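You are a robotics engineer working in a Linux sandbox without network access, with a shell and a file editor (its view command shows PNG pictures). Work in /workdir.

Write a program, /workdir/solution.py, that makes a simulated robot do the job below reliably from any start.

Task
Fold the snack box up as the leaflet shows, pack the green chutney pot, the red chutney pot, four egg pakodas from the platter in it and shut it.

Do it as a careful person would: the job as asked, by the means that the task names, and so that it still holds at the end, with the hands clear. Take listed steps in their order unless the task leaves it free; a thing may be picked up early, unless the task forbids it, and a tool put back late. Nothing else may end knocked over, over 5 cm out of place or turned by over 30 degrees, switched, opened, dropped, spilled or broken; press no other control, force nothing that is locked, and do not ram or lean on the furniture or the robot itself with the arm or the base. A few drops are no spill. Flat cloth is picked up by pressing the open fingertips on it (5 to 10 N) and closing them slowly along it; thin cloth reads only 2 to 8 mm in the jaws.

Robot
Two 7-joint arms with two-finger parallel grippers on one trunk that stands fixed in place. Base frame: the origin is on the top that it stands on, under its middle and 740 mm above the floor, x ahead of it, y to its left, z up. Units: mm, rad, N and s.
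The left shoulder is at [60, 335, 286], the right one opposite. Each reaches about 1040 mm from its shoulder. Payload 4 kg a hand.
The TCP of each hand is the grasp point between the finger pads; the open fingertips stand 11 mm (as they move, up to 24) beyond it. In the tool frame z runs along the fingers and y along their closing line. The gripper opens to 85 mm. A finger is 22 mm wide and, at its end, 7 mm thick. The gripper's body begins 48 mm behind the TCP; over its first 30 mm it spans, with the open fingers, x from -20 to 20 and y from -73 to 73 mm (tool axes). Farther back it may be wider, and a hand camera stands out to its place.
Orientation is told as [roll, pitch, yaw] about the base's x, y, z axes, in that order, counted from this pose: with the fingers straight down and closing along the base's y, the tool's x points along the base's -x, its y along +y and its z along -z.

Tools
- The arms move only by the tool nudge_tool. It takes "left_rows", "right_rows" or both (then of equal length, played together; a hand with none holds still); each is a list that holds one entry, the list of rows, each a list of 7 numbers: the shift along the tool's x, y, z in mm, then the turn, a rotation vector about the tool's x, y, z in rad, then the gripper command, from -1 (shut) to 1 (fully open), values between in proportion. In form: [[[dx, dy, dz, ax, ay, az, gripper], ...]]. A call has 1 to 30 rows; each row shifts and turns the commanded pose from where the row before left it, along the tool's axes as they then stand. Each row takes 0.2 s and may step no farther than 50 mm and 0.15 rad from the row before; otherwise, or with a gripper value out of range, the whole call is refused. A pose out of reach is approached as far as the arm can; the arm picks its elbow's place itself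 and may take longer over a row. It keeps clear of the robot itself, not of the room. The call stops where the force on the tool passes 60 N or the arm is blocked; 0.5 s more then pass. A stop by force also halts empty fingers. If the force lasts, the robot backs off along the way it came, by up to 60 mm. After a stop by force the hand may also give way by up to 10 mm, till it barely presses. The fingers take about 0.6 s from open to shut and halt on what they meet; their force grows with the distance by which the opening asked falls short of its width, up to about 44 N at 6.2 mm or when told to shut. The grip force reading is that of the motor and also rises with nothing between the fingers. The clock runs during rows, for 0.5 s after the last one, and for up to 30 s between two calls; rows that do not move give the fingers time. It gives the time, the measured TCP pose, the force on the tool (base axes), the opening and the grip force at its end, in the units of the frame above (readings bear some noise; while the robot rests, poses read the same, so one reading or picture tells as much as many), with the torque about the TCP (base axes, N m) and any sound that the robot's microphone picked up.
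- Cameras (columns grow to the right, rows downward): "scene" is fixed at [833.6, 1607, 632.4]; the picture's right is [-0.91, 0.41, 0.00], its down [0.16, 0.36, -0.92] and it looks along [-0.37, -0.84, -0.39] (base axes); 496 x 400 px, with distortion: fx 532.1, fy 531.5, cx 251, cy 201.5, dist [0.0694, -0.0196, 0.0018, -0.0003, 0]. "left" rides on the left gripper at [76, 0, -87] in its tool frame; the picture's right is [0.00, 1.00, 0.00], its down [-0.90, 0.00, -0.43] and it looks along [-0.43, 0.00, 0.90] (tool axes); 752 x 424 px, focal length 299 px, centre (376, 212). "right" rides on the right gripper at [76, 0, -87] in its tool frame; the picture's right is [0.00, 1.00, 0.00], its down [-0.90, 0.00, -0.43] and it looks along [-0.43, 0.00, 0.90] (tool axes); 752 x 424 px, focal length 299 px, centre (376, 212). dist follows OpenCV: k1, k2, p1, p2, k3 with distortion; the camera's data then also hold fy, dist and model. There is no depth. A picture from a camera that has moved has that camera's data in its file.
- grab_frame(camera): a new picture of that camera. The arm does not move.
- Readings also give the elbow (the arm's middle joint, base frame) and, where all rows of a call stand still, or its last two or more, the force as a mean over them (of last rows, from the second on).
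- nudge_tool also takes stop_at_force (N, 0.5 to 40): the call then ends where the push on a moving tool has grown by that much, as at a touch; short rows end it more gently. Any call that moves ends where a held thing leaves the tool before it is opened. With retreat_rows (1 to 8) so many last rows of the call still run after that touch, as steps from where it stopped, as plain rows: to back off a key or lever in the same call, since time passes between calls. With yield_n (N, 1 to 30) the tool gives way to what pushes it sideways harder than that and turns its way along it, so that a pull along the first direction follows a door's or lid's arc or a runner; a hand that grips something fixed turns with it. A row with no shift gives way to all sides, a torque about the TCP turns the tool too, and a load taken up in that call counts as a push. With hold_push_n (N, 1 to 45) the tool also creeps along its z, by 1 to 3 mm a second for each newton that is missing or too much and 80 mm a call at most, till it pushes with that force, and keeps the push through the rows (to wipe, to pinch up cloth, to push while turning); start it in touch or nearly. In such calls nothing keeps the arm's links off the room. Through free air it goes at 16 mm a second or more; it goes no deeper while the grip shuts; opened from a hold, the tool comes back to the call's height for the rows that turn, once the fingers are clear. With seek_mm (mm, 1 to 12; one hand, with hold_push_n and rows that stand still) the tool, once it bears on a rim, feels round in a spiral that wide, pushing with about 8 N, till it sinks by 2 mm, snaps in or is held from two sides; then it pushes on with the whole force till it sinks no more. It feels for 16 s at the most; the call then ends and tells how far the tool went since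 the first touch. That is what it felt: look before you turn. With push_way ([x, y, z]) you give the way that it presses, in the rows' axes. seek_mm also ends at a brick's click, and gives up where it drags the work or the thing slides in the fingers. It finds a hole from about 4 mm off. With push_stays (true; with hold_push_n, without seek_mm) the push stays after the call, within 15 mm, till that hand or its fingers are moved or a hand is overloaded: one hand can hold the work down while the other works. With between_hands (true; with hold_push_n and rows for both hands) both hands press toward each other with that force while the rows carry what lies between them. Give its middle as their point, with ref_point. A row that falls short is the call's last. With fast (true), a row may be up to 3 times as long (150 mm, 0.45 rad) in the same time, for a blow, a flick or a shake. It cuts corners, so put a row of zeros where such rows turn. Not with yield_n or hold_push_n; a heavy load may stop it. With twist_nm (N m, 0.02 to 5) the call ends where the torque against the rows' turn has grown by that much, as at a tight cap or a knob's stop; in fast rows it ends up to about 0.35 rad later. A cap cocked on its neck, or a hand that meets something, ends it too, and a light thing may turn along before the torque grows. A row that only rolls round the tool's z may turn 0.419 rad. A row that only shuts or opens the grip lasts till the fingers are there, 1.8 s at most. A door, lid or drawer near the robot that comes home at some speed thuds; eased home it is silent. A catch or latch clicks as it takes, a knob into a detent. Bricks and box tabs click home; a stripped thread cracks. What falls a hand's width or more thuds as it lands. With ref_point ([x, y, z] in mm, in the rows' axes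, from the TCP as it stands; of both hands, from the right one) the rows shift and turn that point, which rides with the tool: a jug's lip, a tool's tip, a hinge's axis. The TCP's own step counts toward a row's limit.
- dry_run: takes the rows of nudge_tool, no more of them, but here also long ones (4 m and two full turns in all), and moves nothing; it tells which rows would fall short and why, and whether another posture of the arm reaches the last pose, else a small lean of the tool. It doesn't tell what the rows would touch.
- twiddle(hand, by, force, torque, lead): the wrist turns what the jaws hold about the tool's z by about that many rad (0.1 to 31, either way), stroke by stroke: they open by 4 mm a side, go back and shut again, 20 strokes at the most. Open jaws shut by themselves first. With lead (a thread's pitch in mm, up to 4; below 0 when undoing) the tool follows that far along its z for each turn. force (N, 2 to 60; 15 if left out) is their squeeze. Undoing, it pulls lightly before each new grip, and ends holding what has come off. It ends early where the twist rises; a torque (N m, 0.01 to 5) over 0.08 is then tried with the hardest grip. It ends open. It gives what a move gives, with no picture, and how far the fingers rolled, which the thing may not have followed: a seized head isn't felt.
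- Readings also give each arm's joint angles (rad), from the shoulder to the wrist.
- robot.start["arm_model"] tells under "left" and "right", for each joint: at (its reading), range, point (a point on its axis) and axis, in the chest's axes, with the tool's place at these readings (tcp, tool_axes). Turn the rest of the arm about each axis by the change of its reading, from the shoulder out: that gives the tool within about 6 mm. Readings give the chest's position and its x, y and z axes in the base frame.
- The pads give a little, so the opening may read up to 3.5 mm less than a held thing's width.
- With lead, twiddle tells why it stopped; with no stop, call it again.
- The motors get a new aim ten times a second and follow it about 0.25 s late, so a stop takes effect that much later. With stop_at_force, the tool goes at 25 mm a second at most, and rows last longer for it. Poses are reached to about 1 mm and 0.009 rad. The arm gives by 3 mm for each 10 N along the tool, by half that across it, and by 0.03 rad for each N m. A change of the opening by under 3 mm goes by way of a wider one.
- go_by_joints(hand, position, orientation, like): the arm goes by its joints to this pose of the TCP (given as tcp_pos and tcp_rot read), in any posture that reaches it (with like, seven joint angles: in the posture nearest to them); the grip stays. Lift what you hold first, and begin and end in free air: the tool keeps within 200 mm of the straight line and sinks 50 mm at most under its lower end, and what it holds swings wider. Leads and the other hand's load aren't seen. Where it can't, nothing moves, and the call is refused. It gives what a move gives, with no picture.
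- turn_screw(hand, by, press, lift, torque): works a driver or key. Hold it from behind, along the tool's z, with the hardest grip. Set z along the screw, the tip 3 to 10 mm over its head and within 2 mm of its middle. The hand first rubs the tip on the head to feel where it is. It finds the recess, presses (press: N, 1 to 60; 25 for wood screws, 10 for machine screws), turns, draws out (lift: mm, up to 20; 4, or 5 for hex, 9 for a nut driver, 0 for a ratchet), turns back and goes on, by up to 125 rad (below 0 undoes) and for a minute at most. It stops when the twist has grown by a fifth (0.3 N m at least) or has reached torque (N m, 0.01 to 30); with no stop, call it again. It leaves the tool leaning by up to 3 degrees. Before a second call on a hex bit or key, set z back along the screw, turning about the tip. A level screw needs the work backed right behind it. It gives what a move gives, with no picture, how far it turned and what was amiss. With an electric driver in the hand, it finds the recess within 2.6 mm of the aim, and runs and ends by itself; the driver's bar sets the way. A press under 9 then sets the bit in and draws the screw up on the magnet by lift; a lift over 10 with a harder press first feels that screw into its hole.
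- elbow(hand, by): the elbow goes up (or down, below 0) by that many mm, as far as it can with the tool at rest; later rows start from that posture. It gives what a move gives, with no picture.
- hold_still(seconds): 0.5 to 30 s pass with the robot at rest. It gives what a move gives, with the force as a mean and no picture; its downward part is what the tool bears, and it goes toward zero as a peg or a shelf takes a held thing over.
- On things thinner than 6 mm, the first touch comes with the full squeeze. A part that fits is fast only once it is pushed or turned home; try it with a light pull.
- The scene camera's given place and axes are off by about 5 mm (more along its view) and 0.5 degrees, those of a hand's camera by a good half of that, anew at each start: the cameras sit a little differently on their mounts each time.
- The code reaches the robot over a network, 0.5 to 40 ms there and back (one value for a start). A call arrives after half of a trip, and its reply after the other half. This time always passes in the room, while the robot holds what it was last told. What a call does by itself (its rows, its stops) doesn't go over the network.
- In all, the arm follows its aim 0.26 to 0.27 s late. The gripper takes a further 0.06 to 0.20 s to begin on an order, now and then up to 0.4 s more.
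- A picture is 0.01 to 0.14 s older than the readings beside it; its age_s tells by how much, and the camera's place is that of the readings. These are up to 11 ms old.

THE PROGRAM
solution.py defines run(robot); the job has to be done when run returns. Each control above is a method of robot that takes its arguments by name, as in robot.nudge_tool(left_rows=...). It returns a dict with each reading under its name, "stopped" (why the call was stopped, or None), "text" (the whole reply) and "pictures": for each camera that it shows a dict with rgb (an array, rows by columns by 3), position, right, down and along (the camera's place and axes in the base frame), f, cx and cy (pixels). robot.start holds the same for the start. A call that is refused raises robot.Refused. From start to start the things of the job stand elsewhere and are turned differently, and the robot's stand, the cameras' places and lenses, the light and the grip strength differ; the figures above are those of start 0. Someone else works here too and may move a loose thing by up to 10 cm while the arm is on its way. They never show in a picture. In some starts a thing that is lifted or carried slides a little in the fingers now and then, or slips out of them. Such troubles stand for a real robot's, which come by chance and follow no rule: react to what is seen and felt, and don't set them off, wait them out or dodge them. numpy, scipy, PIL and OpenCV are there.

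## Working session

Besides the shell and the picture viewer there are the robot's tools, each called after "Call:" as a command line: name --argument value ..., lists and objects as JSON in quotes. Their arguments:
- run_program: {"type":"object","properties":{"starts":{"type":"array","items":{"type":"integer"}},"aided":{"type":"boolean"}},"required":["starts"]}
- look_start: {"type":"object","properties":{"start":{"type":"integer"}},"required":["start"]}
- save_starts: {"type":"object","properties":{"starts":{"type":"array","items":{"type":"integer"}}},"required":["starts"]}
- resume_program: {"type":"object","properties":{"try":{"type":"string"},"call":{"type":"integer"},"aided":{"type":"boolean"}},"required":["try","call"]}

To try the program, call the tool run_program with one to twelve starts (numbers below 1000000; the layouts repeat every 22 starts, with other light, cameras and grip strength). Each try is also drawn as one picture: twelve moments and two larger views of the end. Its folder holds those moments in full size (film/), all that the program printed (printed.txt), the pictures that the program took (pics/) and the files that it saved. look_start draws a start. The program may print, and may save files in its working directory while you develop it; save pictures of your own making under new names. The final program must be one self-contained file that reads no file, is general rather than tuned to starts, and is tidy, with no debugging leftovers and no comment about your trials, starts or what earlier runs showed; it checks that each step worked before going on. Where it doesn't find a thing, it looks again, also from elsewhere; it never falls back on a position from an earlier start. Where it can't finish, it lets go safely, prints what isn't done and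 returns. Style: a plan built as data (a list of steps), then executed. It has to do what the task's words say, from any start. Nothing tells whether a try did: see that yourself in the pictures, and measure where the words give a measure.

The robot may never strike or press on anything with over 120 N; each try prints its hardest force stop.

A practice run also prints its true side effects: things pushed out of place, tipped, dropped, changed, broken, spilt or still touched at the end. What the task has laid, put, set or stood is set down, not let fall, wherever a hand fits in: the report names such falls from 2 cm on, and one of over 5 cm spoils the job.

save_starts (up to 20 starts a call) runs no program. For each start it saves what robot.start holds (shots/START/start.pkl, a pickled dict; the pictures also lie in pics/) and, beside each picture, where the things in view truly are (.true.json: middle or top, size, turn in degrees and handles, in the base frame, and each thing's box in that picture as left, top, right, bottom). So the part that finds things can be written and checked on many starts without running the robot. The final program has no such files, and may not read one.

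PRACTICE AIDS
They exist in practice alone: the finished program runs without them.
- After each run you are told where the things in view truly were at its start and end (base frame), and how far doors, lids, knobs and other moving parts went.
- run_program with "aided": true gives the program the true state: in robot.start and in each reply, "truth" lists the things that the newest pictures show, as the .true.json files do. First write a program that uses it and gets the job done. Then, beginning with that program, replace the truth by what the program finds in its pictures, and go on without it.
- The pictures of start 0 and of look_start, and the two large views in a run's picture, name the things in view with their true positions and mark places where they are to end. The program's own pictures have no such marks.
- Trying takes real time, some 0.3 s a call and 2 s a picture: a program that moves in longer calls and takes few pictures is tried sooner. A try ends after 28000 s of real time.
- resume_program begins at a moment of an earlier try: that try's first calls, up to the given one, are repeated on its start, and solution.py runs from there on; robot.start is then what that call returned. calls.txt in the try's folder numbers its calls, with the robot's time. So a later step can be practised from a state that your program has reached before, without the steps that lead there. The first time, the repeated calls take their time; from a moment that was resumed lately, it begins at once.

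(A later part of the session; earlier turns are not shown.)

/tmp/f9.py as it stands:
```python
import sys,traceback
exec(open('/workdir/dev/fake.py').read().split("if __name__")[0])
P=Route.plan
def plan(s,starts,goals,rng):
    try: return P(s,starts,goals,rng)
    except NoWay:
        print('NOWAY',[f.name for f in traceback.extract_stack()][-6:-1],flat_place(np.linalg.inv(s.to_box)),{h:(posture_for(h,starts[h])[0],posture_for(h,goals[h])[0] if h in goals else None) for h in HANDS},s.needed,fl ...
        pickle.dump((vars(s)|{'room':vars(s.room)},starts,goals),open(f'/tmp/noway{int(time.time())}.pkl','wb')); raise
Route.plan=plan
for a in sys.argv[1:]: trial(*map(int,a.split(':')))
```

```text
truly, parts that move: snack box inner wall turns from 90 (shut) to 0 (open) degrees: -0 at the start, -0 to 152.3 on the way, 102.1 at the end; snack box wall top turns from 90 (shut) to 0 (open) degrees: -0 at the start, -0.1 to 80.4 on the way, 77 at the end; snack box left front ear turns from 90 (shut) to 0 (open) degrees: -0 at the start, -76.7 to 148.1 on the way, 89.9 at the end; snack box front wall turns from 90 (shut) to 0 (open) degrees: -0 at the start, -0.1 to 94.8 on the way, 89.6 at the end; snack box right front ear turns from 90 (shut) to 0 (open) degrees: -0 at the start, -76 to 145.8 on the way, 89.9 at the end; snack box left side turns from 90 (shut) to 0 (open) degrees: 0 at the start, 0 to 160.5 on the way, 89.3 at the end; snack box right side turns from 90 (shut) to 0 (open) degrees: 0 at the start, 0 to 160.5 on the way, 89.3 at the end; snack box left lid wing turns from 90 (shut) to 0 (open) degrees: 0 at the start, 0 to 155.6 on the way, 92.2 at the end
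#409 t725 nudg6 | R -0,2,9 F-0,-0,1 w50 g0 de28 stopped in row 6 (right hand): the arm was blocked
#411 t729 nudg6 | R -1,2,9 F0,-1,3 w49 g0 de27 stopped in row 6 (right hand): the arm was blocked
The box is folded, packed and shut.
@33 cal 6:  | @45 move 235,348,-2:  | @68 rw: rw94 rfe-43 rbe-41 | @92 lw: lfe-44 lbe-42 lw95 | @108 move 316,425,-57: lw90 | @134 lfe: lfe84 | @158 rfe: rw87 rfe82 | @179 iw: iw83 | @204 fw: lw83/88 fw56 | @224 fw: rfe90 lfe90 lw89 iw95/100 fw90 wt85/79 | @239 move 356,327,-81:  | @265 rbe: rbe81 | @303 move 194,527,135:  | @329 lbe: lbe82 | @347 lwg: lwg91 | @364 rwg: rwg89 | @384 lf: lf56 | @402 move 317,486,-27:  | @424 bw: lf49 bw35 | @446 p:  | @465 p:  e4 | @485 p:  e5 | @504 p:  e5 | @524 p:  e3 | @542 p:  e4 | @575 l: rw92 rbe91 lbe90/84 lf90 bw91 l94 [t956, 1655s]

start 34: the program ran to its end; ended at 902 s after 553 calls; force stops 0; side effects: none; picture: runs/082_start34/film.png
truly, at the start (base frame, mm): snack box middle [277.0, 338.0, 2.0], turned 139.0 degrees; green chutney pot middle [511.0, 537.0, 26.0], turned 149.0 degrees; snack box inside top [276.0, 336.0, 3.0], turned 139.0 degrees; red chutney pot middle [444.0, 577.0, 26.0], turned 149.0 degrees; egg pakoda middle [525.0, 715.0, 25.0], turned 39.0 degrees; egg pakoda middle [554.0, 610.0, 25.0], turned 109.0 degrees; egg pakoda middle [592.0, 675.0, 25.0], turned -31.0 degrees; egg pakoda middle [486.0, 649.0, 25.0], turned 179.0 degrees; platter middle [517.0, 624.0, 6.0], turned 149.0 degrees; snack box leaflet middle [403.0, 57.0, 133.0], turned -143.0 degrees; snack box inner wall middle [394.0, 471.0, 2.0], turned to -0.0 degrees (shut 90.0, open 0.0); snack box wall top middle [374.0, 449.0, 2.0], turned to -0.0 degrees (shut 90.0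, open 0.0); snack box right front ear middle [269.0, 500.0, 2.0], turned to -0.0 degrees (shut 90.0, open 0.0); snack box front wall middle [355.0, 427.0, 2.0], turned to -0.0 degrees (shut 90.0, open 0.0); snack box left front ear middle [439.0, 352.0, 2.0], turned to -0.0 degrees (shut 90.0, open 0.0); snack box right side middle [192.0, 412.0, 2.0], turned to 0.0 degrees (shut 90.0, open 0.0)
truly, at the end (base frame, mm): snack box inside top [345.0, 421.0, 3.0], turned 63.0 degrees; snack box leaflet middle [403.0, 57.0, 133.0], turned -143.0 degrees; snack box lid middle [342.0, 422.0, 52.0], turned to 92.0 degrees (shut 90.0, open 0.0); snack box right lid wing middle [381.0, 495.0, 31.0], turned to 89.5 degrees (shut 90.0, open 0.0); snack box right side middle [385.0, 498.0, 28.0], turned to 89.5 degrees (shut 90.0, open 0.0); snack box wall top middle [426.0, 381.0, 55.0], turned to 79.0 degrees (shut 90.0, open 0.0); snack box inner wall middle [423.0, 382.0, 30.0], turned to 100.1 degrees (shut 90.0, open 0.0); snack box lid flap middle [419.0, 384.0, 27.0], turned to 88.3 degrees (shut 90.0, open 0.0); snack box front wall middle [429.0, 379.0, 28.0], turned to 89.6 degrees (shut 90.0, open 0.0); snack box back wall middle [265.0, 461.0, 28.0], turned to 89.9 degrees (shut 90.0, open 0.0); snack box left lid wing middle [308.0, 347.0, 31.0], turned to 88.0 degrees (shut 90.0, open 0.0); snack box left side middle [308.0, 342.0, 28.0], turned to 89.4 degrees (shut 90.0, open 0.0); snack box left front ear middle [400.0, 329.0, 28.0], turned to 89.6 degrees (shut 90.0, open 0.0); platter middle [518.0, 625.0, 6.0], turned 150.0 degrees
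truly, parts that move: snack box inner wall turns from 90 (shut) to 0 (open) degrees: -0 at the start, -0 to 149.4 on the way, 100.1 at the end; snack box wall top turns from 90 (shut) to 0 (open) degrees: -0 at the start, -0 to 81.2 on the way, 79 at the end; snack box right front ear turns from 90 (shut) to 0 (open) degrees: -0 at the start, -78.7 to 142.2 on the way, 89.9 at the end; snack box front wall turns from 90 (shut) to 0 (open) degrees: -0 at the start, -0.1 to 90.5 on the way, 89.6 at the end; snack box left front ear turns from 90 (shut) to 0 (open) degrees: -0 at the start, -76.8 to 141.6 on the way, 89.6 at the end; snack box right side turns from 90 (shut) to 0 (open) degrees: 0 at the start, 0 to 161 on the way, 89.5 at the end; snack box left back ear turns from 90 (shut) to 0 (open) degrees: 0 at the start, -76.7 to 140.3 on the way, 83.1 at the end; snack box left lid wing turns from 90 (shut) to 0 (open) degrees: 0 at the start, 0 to 144.3 on the way, 88 at the end
pack egg pakoda 3 of 4: the arm stopped: stopped in row 4 (left hand): the held thing left the tool; the commanded pose is now the measured one
The box is folded, packed and shut.
@31 cal 4:  | @44 move 263,312,3:  | @65 lw: lfe-44 lbe-43 lw95 | @87 rw: rfe-44 rbe-44/0 rw95 | @100 move 328,417,-63: lw90 | @125 lfe: lfe83 | @148 rfe: rfe82 rw89 | @166 iw: iw77 | @187 fw: fw53 | @208 fw: lfe90 rfe90 iw95/99 fw90 wt85/80 | @221 move 469,349,16:  | @243 rbe: rbe81 | @262 lbe: lbe82 | @292 move 577,354,-8:  | @315 lwg: lwg84 | @334 lf: lf52/0 | @356 rwg: rwg91 | @371 move 340,415,-24:  | @389 bw: bw34 | @408 p:  e4 | @426 p:  e6 | @446 p:  e5 | @464 p:  e4 | @481 recover:  | @502 p:  | @523 p:  e4 | @553 l: lbe90/83 rbe90 lwg90/85 lf90 bw90/30 l91 [t902, 1585s]

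start 37: the program ran to its end; ended at 1193 s after 718 calls; force stops 0; side effects: none; picture: runs/082_start37/film.png
truly, at the start (base frame, mm): snack box middle [278.0, 340.0, 2.0], turned 153.0 degrees; green chutney pot middle [704.0, 455.0, 26.0], turned -121.0 degrees; snack box inside top [277.0, 338.0, 3.0], turned 153.0 degrees; red chutney pot middle [664.0, 388.0, 26.0], turned -121.0 degrees; egg pakoda middle [567.0, 538.0, 25.0], turned 59.0 degrees; egg pakoda middle [632.0, 498.0, 25.0], turned -161.0 degrees; egg pakoda middle [592.0, 432.0, 25.0], turned -91.0 degrees; egg pakoda middle [527.0, 471.0, 25.0], turned 129.0 degrees; snack box inner wall middle [358.0, 498.0, 2.0], turned to -0.0 degrees (shut 90.0, open 0.0); snack box wall top middle [345.0, 472.0, 2.0], turned to -0.0 degrees (shut 90.0, open 0.0); snack box front wall middle [331.0, 445.0, 2.0], turned to -0.0 degrees (shut 90.0, open 0.0); snack box left front ear middle [432.0, 393.0, 2.0], turned to -0.0 degrees (shut 90.0, open 0.0); snack box leaflet middle [401.0, 65.0, 133.0], turned -121.0 degrees; snack box right front ear middle [230.0, 496.0, 2.0], turned to -0.0 degrees (shut 90.0, open 0.0); platter middle [617.0, 462.0, 6.0], turned -121.0 degrees; snack box left side middle [379.0, 289.0, 2.0], turned to 0.0 degrees (shut 90.0, open 0.0)
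truly, at the end (base frame, mm): snack box middle [345.0, 535.0, 2.0], turned 0.0 degrees; green chutney pot middle [307.0, 583.0, 17.0], turned -125.0 degrees; snack box inside top [345.0, 537.0, 3.0], turned 0.0 degrees; red chutney pot middle [378.0, 589.0, 17.0], turned -61.0 degrees; egg pakoda middle [309.0, 536.0, 16.0], turned -48.0 degrees; egg pakoda middle [381.0, 541.0, 16.0], turned -110.0 degrees; egg pakoda middle [311.0, 484.0, 16.0], turned 111.0 degrees; egg pakoda middle [381.0, 486.0, 16.0], turned 107.0 degrees; snack box lid flap middle [346.0, 468.0, 158.0], turned to 2.5 degrees (shut 90.0, open 0.0); snack box lid middle [345.0, 560.0, 101.0], turned to 64.0 degrees (shut 90.0, open 0.0); snack box right lid wing middle [428.0, 546.0, 85.0], turned to 87.9 degrees (shut 90.0, open 0.0); snack box left lid wing middle [262.0, 545.0, 85.0], turned to 87.3 degrees (shut 90.0, open 0.0); snack box wall top middle [346.0, 447.0, 55.0], turned to 80.8 degrees (shut 90.0, open 0.0); snack box right side middle [432.0, 536.0, 28.0], turned to 89.3 degrees (shut 90.0, open 0.0); snack box back wall middle [345.0, 630.0, 28.0], turned to 83.6 degrees (shut 90.0, open 0.0); snack box front wall middle [346.0, 444.0, 28.0], turned to 89.5 degrees (shut 90.0, open 0.0)
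truly, parts that move: snack box inner wall turns from 90 (shut) to 0 (open) degrees: -0 at the start, -0 to 149.5 on the way, 98.3 at the end; snack box wall top turns from 90 (shut) to 0 (open) degrees: -0 at the start, -0 to 91.1 on the way, 80.8 at the end; snack box front wall turns from 90 (shut) to 0 (open) degrees: -0 at the start, -0 to 95.4 on the way, 89.5 at the end; snack box left front ear turns from 90 (shut) to 0 (open) degrees: -0 at the start, -74.9 to 142.2 on the way, 89.6 at the end; snack box right front ear turns from 90 (shut) to 0 (open) degrees: -0 at the start, -78.8 to 149.5 on the way, 89.6 at the end; snack box left side turns from 90 (shut) to 0 (open) degrees: 0 at the start, 0 to 159.8 on the way, 89.2 at the end; snack box left lid wing turns from 90 (shut) to 0 (open) degrees: 0 at the start, 0 to 147.3 on the way, 87.3 at the end; snack box lid turns from 90 (shut) to 0 (open) degrees: 0 at the start, -3.1 to 90.5 on the way, 64 at the end
pack the green chutney pot: the food is not where it was
shut the lid with its flaps inside: the flap has not gone in
shut the lid with its flaps inside: the lid stands at 66 degrees
shut the lid with its flaps inside: the hands have no room there
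shut the lid with its flaps inside: the hands have no room there
shut the lid with its flaps inside: the hands have no room there
shut the lid with its flaps inside: the hands have no room there
shut the lid with its flaps inside: the hands have no room there
shut the lid with its flaps inside: the hands have no room there
shut the lid with its flaps inside: the hands have no room there
shut the lid with its flaps inside: the hands have no room there
shut the lid with its flaps inside: the hands have no room there
shut the lid with its flaps inside: the hands have no room there
shut the lid with its flaps inside: the hands have no room there
Stopped, since too many attempts have failed. Not done: shut the lid with its flaps inside
@37 cal 5:  | @60 move 253,362,5:  | @82 rw: rw95 rfe-45 rbe-44 | @97 move 213,379,5: rw90 | @126 lw: lfe-43 lbe-41 lw94 | @137 move 236,443,-49:  | @162 lfe: lfe81 lw88 | @185 rfe: rfe80 | @204 iw: iw77 | @226 fw: rw83 lw77 fw56 | @247 fw: rw90/83 rfe90 lfe90 lw87 iw95/90 fw90 wt85/90 | @264 move 239,211,-110:  | @290 rbe: rbe81 | @306 move 285,394,64:  | @326 lbe: lbe81 | @353 move 246,195,-115:  | @372 lf: lf60 | @393 lwg: lwg86 | @416 rwg: rwg88 | @432 bw: bw36/29 | @452 move 344,511,-91: lf53 | @469 recover:  | @488 p:  | @507 p:  e4 | @526 p:  | @546 p:  | @566 p:  e3 | @586 p:  e7 | @624 recover: bw52/29 l45 | @666 recover: lf0 bw88/84 l60 e3 | @666 move 344,539,-90:  e3 | @671 recover:  e3 | @671 move 344,538,-90:  e3 | @676 recover:  e3 | @676 move 344,539,-90:  e3 | @681 recover:  e4 | @681 move 344,539,-90:  e4 | @686 recover:  e3 | @686 move 345,538,-90:  e3 | @691 recover:  e3 | @691 move 344,538,-90:  e3 | @696 recover:  e3 | @696 move 344,538,-90:  e3 | @701 recover:  e3 | @701 move 344,539,-90:  e3 | @706 recover:  e7 | @706 move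 344,542,-90:  e7 | @711 recover: bw94/84 l54/64 e9 | @711 move 345,544,-90:  e9 | @716 recover: lw92 e9 | @716 move 344,545,-90:  e9 [t1194, 2009s]
```

```bash
cd /workdir; cut -c1-420 /tmp/f9.txt | tail -14; dev/lg 082_start37 592 662 150 | sed 's/ de[0-9]*//g; s/ w0 g[0-9]*//g' | grep -v "elbo"
```

```text
get set: there is no free way for the hands
NOWAY ['next_step', 'move_box', 'sl2', 'slide', 'travel'] [-103.5 -283.  -145. ] {'left': (array([ -1.8,   0.5, 593.7,  -0.1,   1.1,   0.3]), None), 'right': (array([  2.7,   0.6, 474.1,   0. ,   1.2,   1.2]), array([ -2.7,   0.3, 293.1,  -0.1,   0.8,  -0.1]))} [0. 0. 0. 0. 0. 0. 0.]
get set: there is no free way for the hands
NOWAY ['next_step', 'move_box', 'sl2', 'slide', 'travel'] [-103.5 -283.  -145. ] {'left': (array([ -1.8,   0.5, 593.7,  -0.1,   1.1,   0.3]), None), 'right': (array([  2.7,   0.6, 474.1,   0. ,   1.2,   1.2]), array([ -2.7,   0.3, 293.1,  -0.1,   0.8,  -0.1]))} [0. 0. 0. 0. 0. 0. 0.]
get set: there is no free way for the hands
NOWAY ['next_step', 'move_box', 'sl2', 'slide', 'travel'] [-103.5 -283.  -145. ] {'left': (array([ -1.8,   0.5, 593.7,  -0.1,   1.1,   0.3]), None), 'right': (array([  2.7,   0.6, 474.1,  -0. ,   1.2,  -0. ]), array([ -2.7,   0.3, 293.1,  -0.1,   0.8,  -0.1]))} [0. 0. 0. 0. 0. 0. 0.]
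get set: there is no free way for the hands
NOWAY ['next_step', 'move_box', 'sl2', 'slide', 'travel'] [-103.5 -283.  -145. ] {'left': (array([ -1.8,   0.5, 593.7,  -0.1,   1.1,   0.3]), None), 'right': (array([  2.7,   0.6, 474.1,  -0. ,   1.2,   0. ]), array([ -2.7,   0.3, 293.1,  -0.1,   0.8,  -0.1]))} [0. 0. 0. 0. 0. 0. 0.]
get set: there is no free way for the hands
NOWAY ['next_step', 'move_box', 'sl2', 'slide', 'travel'] [-103.5 -283.  -145. ] {'left': (array([ -1.8,   0.5, 593.7,  -0.1,   1.1,   0.3]), None), 'right': (array([  2.7,   0.6, 474.1,   0. ,   1.2,  -1.2]), array([ -2.7,   0.3, 293.1,  -0.1,   0.8,  -0.1]))} [0. 0. 0. 0. 0. 0. 0.]
get set: there is no free way for the hands
9 ok sim 1082s calls 565 pics 223 cpu 591s lw [L-84,-223,119] [L-104,-223,161] [R156,-543,-85] rw lfe [R-84,-283,-97] [R-4,-163,-7] rfe iw fw [R-84,-283,-97] [R-84,-323,-97] [R-84,-303,-109] [R-64,-383,-73] [R176,-443,-25] fw [R316,-563,-7] lbe [R76,-523,173] rbe [R-124,-343,167] [R-104,-163,-175] lf lw rw [L-44,-143,167] bw [L-104,-183,-175] [R-104,-243,-151] [R-104,-263,-151] [R-104,-263,-145] [R-104,-283,-145] [R1
1 ok sim 582s calls 310 pics 129 cpu 72s rw [R242,208,-96] lw lfe rfe iw fw fw [R242,8,-90] rbe lbe lf lw [R242,328,90] rw [R202,88,156] bw p p p p p p l
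4 ok sim 550s calls 291 pics 121 cpu 41s [L190,-122,68] lw rw lfe rfe iw fw fw [R210,38,86] lbe rbe rw lf lw bw p p p p p p l
#592 t987 n4 | L -330,-15,145 F0,0,-0 | R 96,-14,98 F0,0,-1 
#594 t989 n1 | L -346,-0,128 F-1,1,0 | R 94,-0,79 F1,-0,0 
#598 t991 n3 | R 93,1,56 F1,-1,5 
#599 t992 n6 | R 94,1,55 F2,-1,18 
#600 t998 n27 | L -2,-2,127 F-1,1,1 | R 94,1,55 F1,-1,21 
#601 t999 n1 | R 101,0,57 F0,0,0 
#602 t1002 n9 | L 18,0,103 F-1,-0,1 | R 126,-0,70 F-1,-1,-0 
#603 t1002 n1 | L 17,0,103 F0,0,1 | R 122,-0,71 F-0,0,0 
#604 t1003 n1 | L 17,0,103 F1,1,1 | R 118,-1,70 F-0,0,0 
#605 t1004 n1 | L 17,0,103 F0,0,1 | R 116,-0,68 F0,-0,1 
#606 t1005 n1 | L 17,0,103 F-0,-1,1 | R 113,-1,68 F1,1,0 
#607 t1006 n1 | L 16,0,104 F-3,-0,3 | R 109,-0,66 F3,-1,0 
#608 t1006 n1 | L 14,1,105 F-4,-1,5 | R 106,-0,64 F4,-1,-1 
#609 t1007 n1 | L 14,1,106 F-4,-1,5 | R 103,-0,64 F4,-1,0 
#610 t1008 n1 | L 13,0,107 F-3,-0,4 | R 100,-0,63 F4,-1,0 
#611 t1009 n1 | L 13,0,108 F-4,-1,2 | R 99,-0,63 F4,-1,-0 
#612 t1010 n1 | L 13,0,108 F-4,-0,3 | R 99,-0,63 F3,-1,-0  right hand OOR: row 1 (row 1: joint 4 at its end (1 is at the should
#613 t1010 n1 | L 13,0,108 F-3,0,4 | R 96,-0,62 F4,0,-0 
#614 t1011 n1 | L 13,0,108 F-3,-0,5 | R 96,-0,62 F4,0,0  right hand OOR: row 1 (row 1: joint 4 at its end (1 is at the shoulder
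#615 t1014 n12 | L 24,-0,76 F-0,0,2 | R 155,-2,75 F1,-0,-0 
#616 t1016 n1 | L 25,-0,64 F-0,0,0 stopped in row 1 (left hand): the force on the tool changed by as much as was asked
#617 t1017 n2 | L 11,0,112 F1,-0,-0 
#618 t1018 n1 | L 11,1,127 F-0,-1,0 
#619 t1018 n1 | R 155,-3,89 F-0,0,-2 
#620 t1020 n5 | L -80,32,220 F1,-0,0 
#621 t1021 n3 | L -143,52,287 F-0,-0,0 
@624 recover: bw52/29 l45 t1023 [1703s]
#625 t1029 n5 | L -234,18,229 F-0,-0,0 | R 123,-2,81 F0,1,0 
#626 t1031 n4 | L -316,-28,175 F0,0,0 | R 95,0,76 F-0,-0,-0 
#631 t1034 n3 | R 93,1,56 F1,-1,3 
#632 t1035 n6 | R 93,1,55 F1,-3,19 
#633 t1042 n29 | L -55,-23,88 F-0,-0,-1 | R 94,1,55 F1,-1,21 
#634 t1042 n1 | R 100,1,57 F-0,1,-1 
#635 t1046 n12 | L 16,-24,102 F-0,-1,1 | R 127,0,71 F-0,0,-0 
#636 t1046 n1 | L 16,-24,102 F0,0,1 | R 123,-0,71 F-0,0,0 
#637 t1047 n1 | L 16,-24,102 F-0,-1,0 | R 120,1,71 F1,0,-0 
#638 t1048 n1 | L 16,-24,102 F-1,1,0 | R 116,0,69 F0,0,0 
#639 t1048 n1 | L 15,-24,103 F-2,0,0 | R 114,0,69 F2,-0,-0 
#640 t1049 n1 | L 15,-24,103 F-3,-0,2 | R 111,1,69 F4,0,-1 
#641 t1050 n1 | L 15,-24,103 F-2,0,2 | R 107,1,68 F3,1,-2 
#642 t1051 n1 | L 15,-24,103 F-2,1,3 | R 103,-0,67 F4,-1,-1 
#643 t1052 n1 | L 15,-24,103 F-2,-0,2 | R 102,0,66 F4,0,-1 
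#644 t1052 n1 | L 15,-24,103 F-3,-0,3 | R 102,0,66 F3,1,-0  right hand OOR: row 1 (row 1: joint 4 at its end (1 is at the shoul
#645 t1053 n1 | L 15,-24,103 F-3,-1,2 | R 100,0,65 F2,0,-1 
#646 t1054 n1 | L 15,-24,103 F-2,-1,2 | R 100,0,65 F3,1,-0  right hand OOR: row 1 (row 1: joint 4 at its end (1 is at the shoul
#647 t1055 n1 | L 15,-24,103 F-2,-0,2 | R 98,-1,65 F2,1,0 
#648 t1058 n12 | L 23,-25,77 F0,-0,1 | R 155,-2,76 F0,-0,0 
#649 t1059 n1 | L 26,-24,63 F-1,-0,2 
#650 t1060 n1 | L 25,-24,61 F1,-1,14 
#651 t1068 hold0 | L 25,-24,61 F-1,-1,12 | R 155,-2,76 F0,0,0 
#652 t1070 n3 | L 26,-26,107 F-0,-0,1 
#653 t1071 n5 | L 9,14,146 F0,0,0 | R 204,-58,115 F0,-1,0 
#654 t1073 n4 | L -7,52,186 F0,-0,0 | R 256,-84,157 F-0,0,0 
#658 t1088 n7 | L -292,-40,317 F-0,-1,0 | R 91,-73,283 F-0,0,0 
#661 t1095 n1 | L -274,-33,331 F-0,-0,0 
#662 t1096 n1 | R 110,-71,298 F-1,-0,-0 
```

```bash
cd /workdir; cat dev/parts/d_slide.py; sed -n 255,384p dev/parts/b_strokes.py
```

```text
# ---------------------------------------------------------------- sliding the box to a better place

CELL = np.array([20.0, 20.0, 6.0])      # x, y and heading
CELL_RANGE = np.array([19, 19, 35])
CELL_COST = np.array([0.25, 0.25, 0.3])
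GRIP_COST = 7.0
MISFIT = -40.0      # the score of a stroke for which the hands have no room


class Slides:
    """The places to which the box can be slid from where it is, with what it costs and the way there. The margins
    that are kept to things shrink by slack."""

    def __init__(self, room, box, angles, grips, slack):
        self.room, self.grips, self.slack = room, grips, slack
        points = card_points(angles)
        raised = (points[:, 2] > 6) | (abs(points[:, :2]) < 92).all(1)
        self.flat, self.raised = points[~raised], points[raised]
        self.weight = np.array([[-20, -30, 0], [-20, 30, 0], [-20 if angles.get('back wall') else -100, 0, 0]])

        cells = np.stack(np.meshgrid(*(np.arange(-n, n + 1) for n in CELL_RANGE), indexing='ij'), -1)
        coords = flat_place(box) + cells * CELL
        near = room.on_table(flat_pose(*np.moveaxis(coords, -1, 0))[..., None, :3, 3]) > -60
        gaps = np.full(near.shape, -99.0)
        gaps[near] = np.concatenate([self.card_gap(flat_pose(*part.T))
                                     for part in np.array_split(coords[near], 40)])
        free = gaps > min(0, self.card_gap(box)) - 9
        self.coords, self.gaps = coords[free], gaps[free]
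        self.places = flat_pose(*self.coords.T)
        count = len(self.coords)
        index = np.full(np.add(free.shape, 1), -1)
        index[:-1, :-1, :-1][free] = np.arange(count)
        stands = room.on_table(carry(self.places, self.weight)) > 10
        stands[index[tuple(CELL_RANGE)]] = True

        self.holds = list(product(HANDS, range(len(self.grips.costs))))
        edges = []
        for layer, (hand, grip) in enumerate(self.holds, 1):
            spare = self.hand_room(hand, grip, self.places)
            held = np.r_[spare > 0, False]
            toll = 1 + 4 * np.clip(1 - np.minimum(spare, self.gaps) / 15, 0, 1) + 3 * np.maximum(-self.gaps, 0)
            for axis in range(3):
                beside = np.roll(index, -1, axis)[:-1, :-1, :-1][free]
                nodes = np.flatnonzero(held[:-1] & held[beside])
                edges.append([layer * count + nodes, layer * count + beside[nodes],
                              CELL_COST[axis] * np.maximum(toll[nodes], toll[beside[nodes]])])
            nodes = np.flatnonzero(held[:-1] & stands)
            edges.append([nodes, layer * count + nodes, (GRIP_COST + self.grips.costs[grip]) / 2 + 0 * nodes])
        starts, ends, costs = (np.concatenate(part) for part in zip(*edges))
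        graph = sparse.csr_matrix((costs, (starts, ends)), shape=[count * (len(self.holds) + 1)] * 2)
        costs, self.previous = csgraph.dijkstra(graph, False, index[tuple(CELL_RANGE)], True)
        self.costs = costs[:count]

    def card_gap(self, places):
        return self.room.card_room(places, self.flat, self.raised) - 7 + self.slack / 2

    def hand_room(self, hand, grip, places):
        tools = places @ self.grips.keys[grip, -1]
        spans = np.linalg.norm(tools[:, :3, 3] - WRIST * tools[:, :3, 2] - SHOULDER[hand], axis=-1)
        spare = np.minimum(spans - SPANS[0], SPANS[1] - spans)
        spare[spare > 0] = self.room.freedom(hand, tools[spare > 0], self.grips.spheres[0])[0]
        return spare - 3 + self.slack

    def best_for(self, due, later, budget, tries=400):
        """The place that suits at least one of the strokes that are due, and all strokes as well as can be. Those
        for which there are few places count most. The way there may cost up to a budget."""
        strokes = due + later
        nodes = np.flatnonzero((self.costs < budget) & ((self.gaps > 1) | (self.costs == 0)))
        hopes = np.array([stroke.promise(self.room, self.places[nodes]) for stroke in strokes]).T
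        hopes[hopes < -12] = MISFIT
        weights = np.r_[1 + 90 / (20 + (hopes[:, :len(due)] > MISFIT).sum(0)), 0.8 ** np.arange(1, len(later) + 1)]
        bounds = np.where(hopes[:, :len(due)].max(1) > MISFIT, hopes @ weights - 0.3 * self.costs[nodes], -np.inf)
        found, beat = None, -np.inf
        for attempt in range(tries):
            at = bounds.argmax() if attempt else self.costs[nodes].argmin()
            if attempt and bounds[at] <= beat + 2:
                break
            scores = hopes[at].copy()
            for index in np.flatnonzero(scores > MISFIT):
                pick = strokes[index].best(self.room, self.places[nodes[at]])
                scores[index] = pick.score if pick and pick.room > 3 - self.slack else MISFIT
                value = scores @ weights - 0.3 * self.costs[nodes[at]]
                if value < beat:
                    break
            else:
                if scores[:len(due)].max() > MISFIT:
                    found, beat = nodes[at], value
            apart = np.linalg.norm((self.coords[nodes] - self.coords[nodes[at]]) / CELL * [1, 1, 0.6], axis=1)
            bounds -= min((hopes[at] - scores) @ weights, 40) * 0.5 * np.exp(-(apart / 2) ** 2)
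            bounds[at] = -np.inf
        return found

    def legs_to(self, node):
        """For each grip on the way to a place: the hand, the grip's poses and the places that the box passes."""
        chain = [node]
        while self.previous[chain[-1]] >= 0:
            chain.append(self.previous[chain[-1]])
        legs = []
        for layer, states in groupby(chain[::-1], lambda state: state // len(self.coords)):
            nodes = np.array(list(states)) % len(self.coords)
            if layer:
                hand, grip = self.holds[layer - 1]
                legs.append((hand, self.grips.paths[grip], self.straighten(hand, grip, self.coords[nodes])))
        return legs

    def straighten(self, hand, grip, corners):
        def line(start, end):
            return np.linspace(start, end, int(np.abs((end - start) / CELL).max() * 2) + 2)[1:]

        def spare(coords):
            places = flat_pose(*coords.T)
            return min(self.card_gap(places).min(), self.hand_room(hand, grip, places).min(), 12)

        way, at = [corners[:1]], 0
        while at < len(corners) - 1:
            to = next((to for to in range(len(corners) - 1, at + 1, -1)
                       if spare(line(corners[at], corners[to])) > spare(corners[at:to + 1]) - 3), at + 1)
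            way.append(line(corners[at], corners[to]))
            at = to
        return flat_pose(*np.vstack(way).T)
    """Ways to pinch the bridge between the floor's two slots, with a corner of each fingertip dipped into a slot."""
    paths, costs = [], []
    for lean, azimuth, side in product((20, 30), (0, 180), (1, -1)):
        axes = leaning(lean, azimuth, side * level(azimuth))
        seat = np.array([85.2, 0, 0]) + np.sign(axes[2, 0]) * FINGER_HALF_WIDTH * axes[:, 0]
        paths.append([tip_pose(seat + [u, 0, z], axes, 72) for u, z in ((2, 22), (2.5, 0), (-3, 0), (0, 0), (0, 0))])
        costs.append(0.1 * (30 - lean))
    return Choices(np.array(paths), np.array([72, 72, 72, 72, 53.0]), np.array(costs))


def sliding_grips(angles, depth):
    """Ways to pinch one of the standing walls from above, to slide the box by it; the slots serve if no wall is up."""
    spots = [([u, 86.5 * sv, 54.6], U) for side, sv in (('left', -1), ('right', 1)) for u in (-42, 42)
             if angles.get(f'{side} wall', 0) > 80]
    if angles.get('wall top', 0) > 80:
        spots += [([88, v, 56.5], V) for v in (-40, 40)]
    if not spots:
        return slot_grips().clear_of([angles])
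    paths, costs = [], []
    for (spot, along), lean, side in product(spots, (0, -24, 24), (1, -1)):
        axes = tool_axes(-cos(lean) * UP - sin(lean) * along, side * along)
        paths.append([tip_pose(spot + rise * UP + depth * axes[:, 2], axes) for rise in (depth + 18, 0, 0)])
        costs.append(0.15 * abs(lean))
    ways = Choices(np.array(paths), np.array([PINCH_OPENING, PINCH_OPENING, 0]), np.array(costs))
    return ways.clear_of([angles], {'left wall', 'right wall', *family('front wall')})


def holding_choices(name='floor'):
    """Both fingertips press a panel on the table."""
    outline = PANELS[name].outline
    middle, half = outline.mean(0), np.ptp(outline, axis=0) / 2
    stances = [leaning(0, 0, level(camera)) for camera in range(0, 360, 45)]
    stances += [leaning(lean, azimuth, side * level(azimuth))
                for lean, azimuth, side in product((15, 28, 40), range(0, 360, 30), (1, -1))]
    paths, costs = [], []
    for du, dv, axes in product((-54, -27, 0, 27, 54), (-50, -25, 0, 25, 50), stances):
        if all(abs(d) + tip_reach(axes, way, HOLD_OPENING) < half @ way - 9 for d, way in ((du, U), (dv, V))):
            tip = middle + [du, dv, CARD / 2 + tip_reach(axes, UP)]
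            paths.append([tip_pose(tip, axes, HOLD_OPENING)])
            costs.append(lean_cost(np.degrees(np.arccos(min(1, -axes[2, 2])))))
    return Choices(np.array(paths), np.array([HOLD_OPENING]), np.array(costs))


# ---------------------------------------------------------------- who does a stroke, and how

ENOUGH_ROOM = 22.0
BODY_RADII = np.r_[HAND_RADII, ARM_RADII]


@dataclass
class Pick:
    score: float
    room: float
    hand: str
    work: int
    hold: int = None


class Stroke:
    """One hand's work on the box, with the other hand holding a panel down if one is named."""

    def __init__(self, work, hold=None, force=0.0, line=None, peak=None, dwell=0.0, handover=None, hands=HANDS,
                 sweep=np.zeros((0, 3)), support=PANELS['floor'].outline * 0.7, strut=None):
        """The crease sets for dwell seconds at the moment peak; the holding hand lets go at the moment handover.
        sweep are points of the card that need free room, support those that need the table under them. strut is the
        force on the edge of a flat flap that is to be lifted."""
        self.work, self.hold, self.force, self.peak, self.dwell, self.hands = work, hold, force, peak, dwell, hands
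        self.handover, self.sweep, self.support, self.strut = handover, sweep, support, strut
        if hold:
            worker, holder = (carry(ways.keys, ways.spheres) for ways in (work, hold))
            self.apart = np.array([sphere_gap(way, HAND_RADII, holder, HAND_RADII).min(-1) for way in worker]) - 8
            self.costs = self.work.costs[:, None] + self.hold.costs
            if line is not None:
                tips = carry(hold.keys[:, 0], fingertip(hold.openings[0]) * UP[None])[:, 0]
                offset = abs(self.work.along[:, None] - tips @ line)
                self.apart = np.where(offset < 32, self.apart, -99)
                self.costs = self.costs + 0.15 * offset

    def card_room(self, room, places):
        return np.minimum(room.card_room(places, self.sweep[:0], self.sweep) - 4,
                          room.on_table(carry(places, self.support)))

    def promise(self, room, places):
        """A quick upper bound on the score at many places, from the wrists' reach alone."""
        def reach(hand, ways):
            wrists = ways.keys[..., :3, 3] - WRIST * ways.keys[..., :3, 2]
            shoulders = carry(np.linalg.inv(places), SHOULDER[hand][None])[:, 0]
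            spans = np.sqrt((wrists ** 2).sum(-1)[..., None] - 2 * wrists @ shoulders.T + (shoulders ** 2).sum(-1))
            free = np.minimum(np.minimum(spans - SPANS[0], SPANS[1] - spans).min(1), ENOUGH_ROOM)
            return (free - ways.costs[:, None]).max(0, initial=-999)

        scores = [reach(hand, self.work) + (reach(other(hand), self.hold) - ENOUGH_ROOM if self.hold else 0)
                  for hand in self.hands]
        return np.max(scores, 0) + 3 * np.minimum(self.card_room(room, places), 0)

    def best(self, room, place, extra=None, beat=-np.inf):
        """The best choice of hands and stances with the box at a place, if its score beats the one given.
        extra(hand, tools) adds a cost for getting to the first poses."""
        found = None
        if self.card_room(room, place) < 0:
            return None
        for hand in self.hands:
            tools = place @ self.work.keys
            free, body = room.freedom(hand, tools, self.work.spheres)
            free = np.minimum(free.min(-1), ENOUGH_ROOM)
            costs = extra(hand, tools[:, 0]) if extra else 0 * free
            if (free - self.work.costs - costs).max(initial=-np.inf) <= beat:
                continue
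            fair = free > -10
            free[fair] = np.minimum(free[fair], joint_room(hand, place @ self.work.paths[fair]))
            if self.hold is None:
                scores = free - self.work.costs - costs
                work = int(scores.argmax())
                if scores[work] > beat:
                    found, beat = Pick(scores[work], free[work], hand, work), scores[work]
                continue
            tools = place @ self.hold.keys
            hold_free, hold_body = room.freedom(other(hand), tools, self.hold.spheres)
            costs = self.costs + costs[:, None] + (extra(other(hand), tools[:, 0]) if extra else 0)
            free = np.minimum(np.minimum(free[:, None], hold_free.min(-1)), self.apart)
            scores = free - costs + 3 * np.minimum(free, 0)
            order = np.argsort(-scores, axis=None)[:400]
            for work, hold in zip(*np.unravel_index(order, scores.shape)):
                if scores[work, hold] <= beat:
                    break
                gap = min(free[work, hold],
                          sphere_gap(body[work], BODY_RADII, hold_body[hold], BODY_RADII).min() - 8)
                score = gap - costs[work, hold] + 3 * min(gap, 0)
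                if score > beat:
                    found, beat = Pick(score, gap, hand, work, hold), score
```

```bash
pkill -f f9.py; cd /workdir; ls dev dev/parts; wc -l dev/parts/*.py; cat /tmp/ed.py; nproc
```

```text
dev:
__pycache__
aid.py
angles.py
base.py
blank.png
box.png
build.py
crops.py
data.py
elb.py
fake.py
fres.py
kin.py
leaf0.png
leaf1.png
leaf2.png
leaf3.png
leaf4.png
leaf5.png
lg
lib.py
lid.py
lifts.py
log.sh
old
ov.py
pack.py
parts
plot.png
psheet.py
s1.py
s2.py
s3.py
scenes0.png
scenes1.png
sheet.png
sheet.py
sheet2.png
showlog.py
swivel.py
t1.py
t2.py
t3.py
top.py
top0.png
top1.png
tucks.py
v.png

dev/parts:
a_model.py
b_strokes.py
c_motion.py
d_slide.py
e_sight.py
f_steps.py
g_job.py
   382 dev/parts/a_model.py
   385 dev/parts/b_strokes.py
   307 dev/parts/c_motion.py
   122 dev/parts/d_slide.py
   600 dev/parts/e_sight.py
   149 dev/parts/f_steps.py
   552 dev/parts/g_job.py
  2497 total
def sub(f,a,b,n=1):
    s=open(f).read(); assert s.count(a)>=1,(f,a); open(f,'w').write(s.replace(a,b,n))
A='dev/parts/a_model.py'; B='dev/parts/b_strokes.py'; C='dev/parts/c_motion.py'; D='dev/parts/d_slide.py'; E='dev/parts/e_sight.py'; F='dev/parts/f_steps.py'; G='dev/parts/g_job.py'; AID='dev/aid.py'
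2
```

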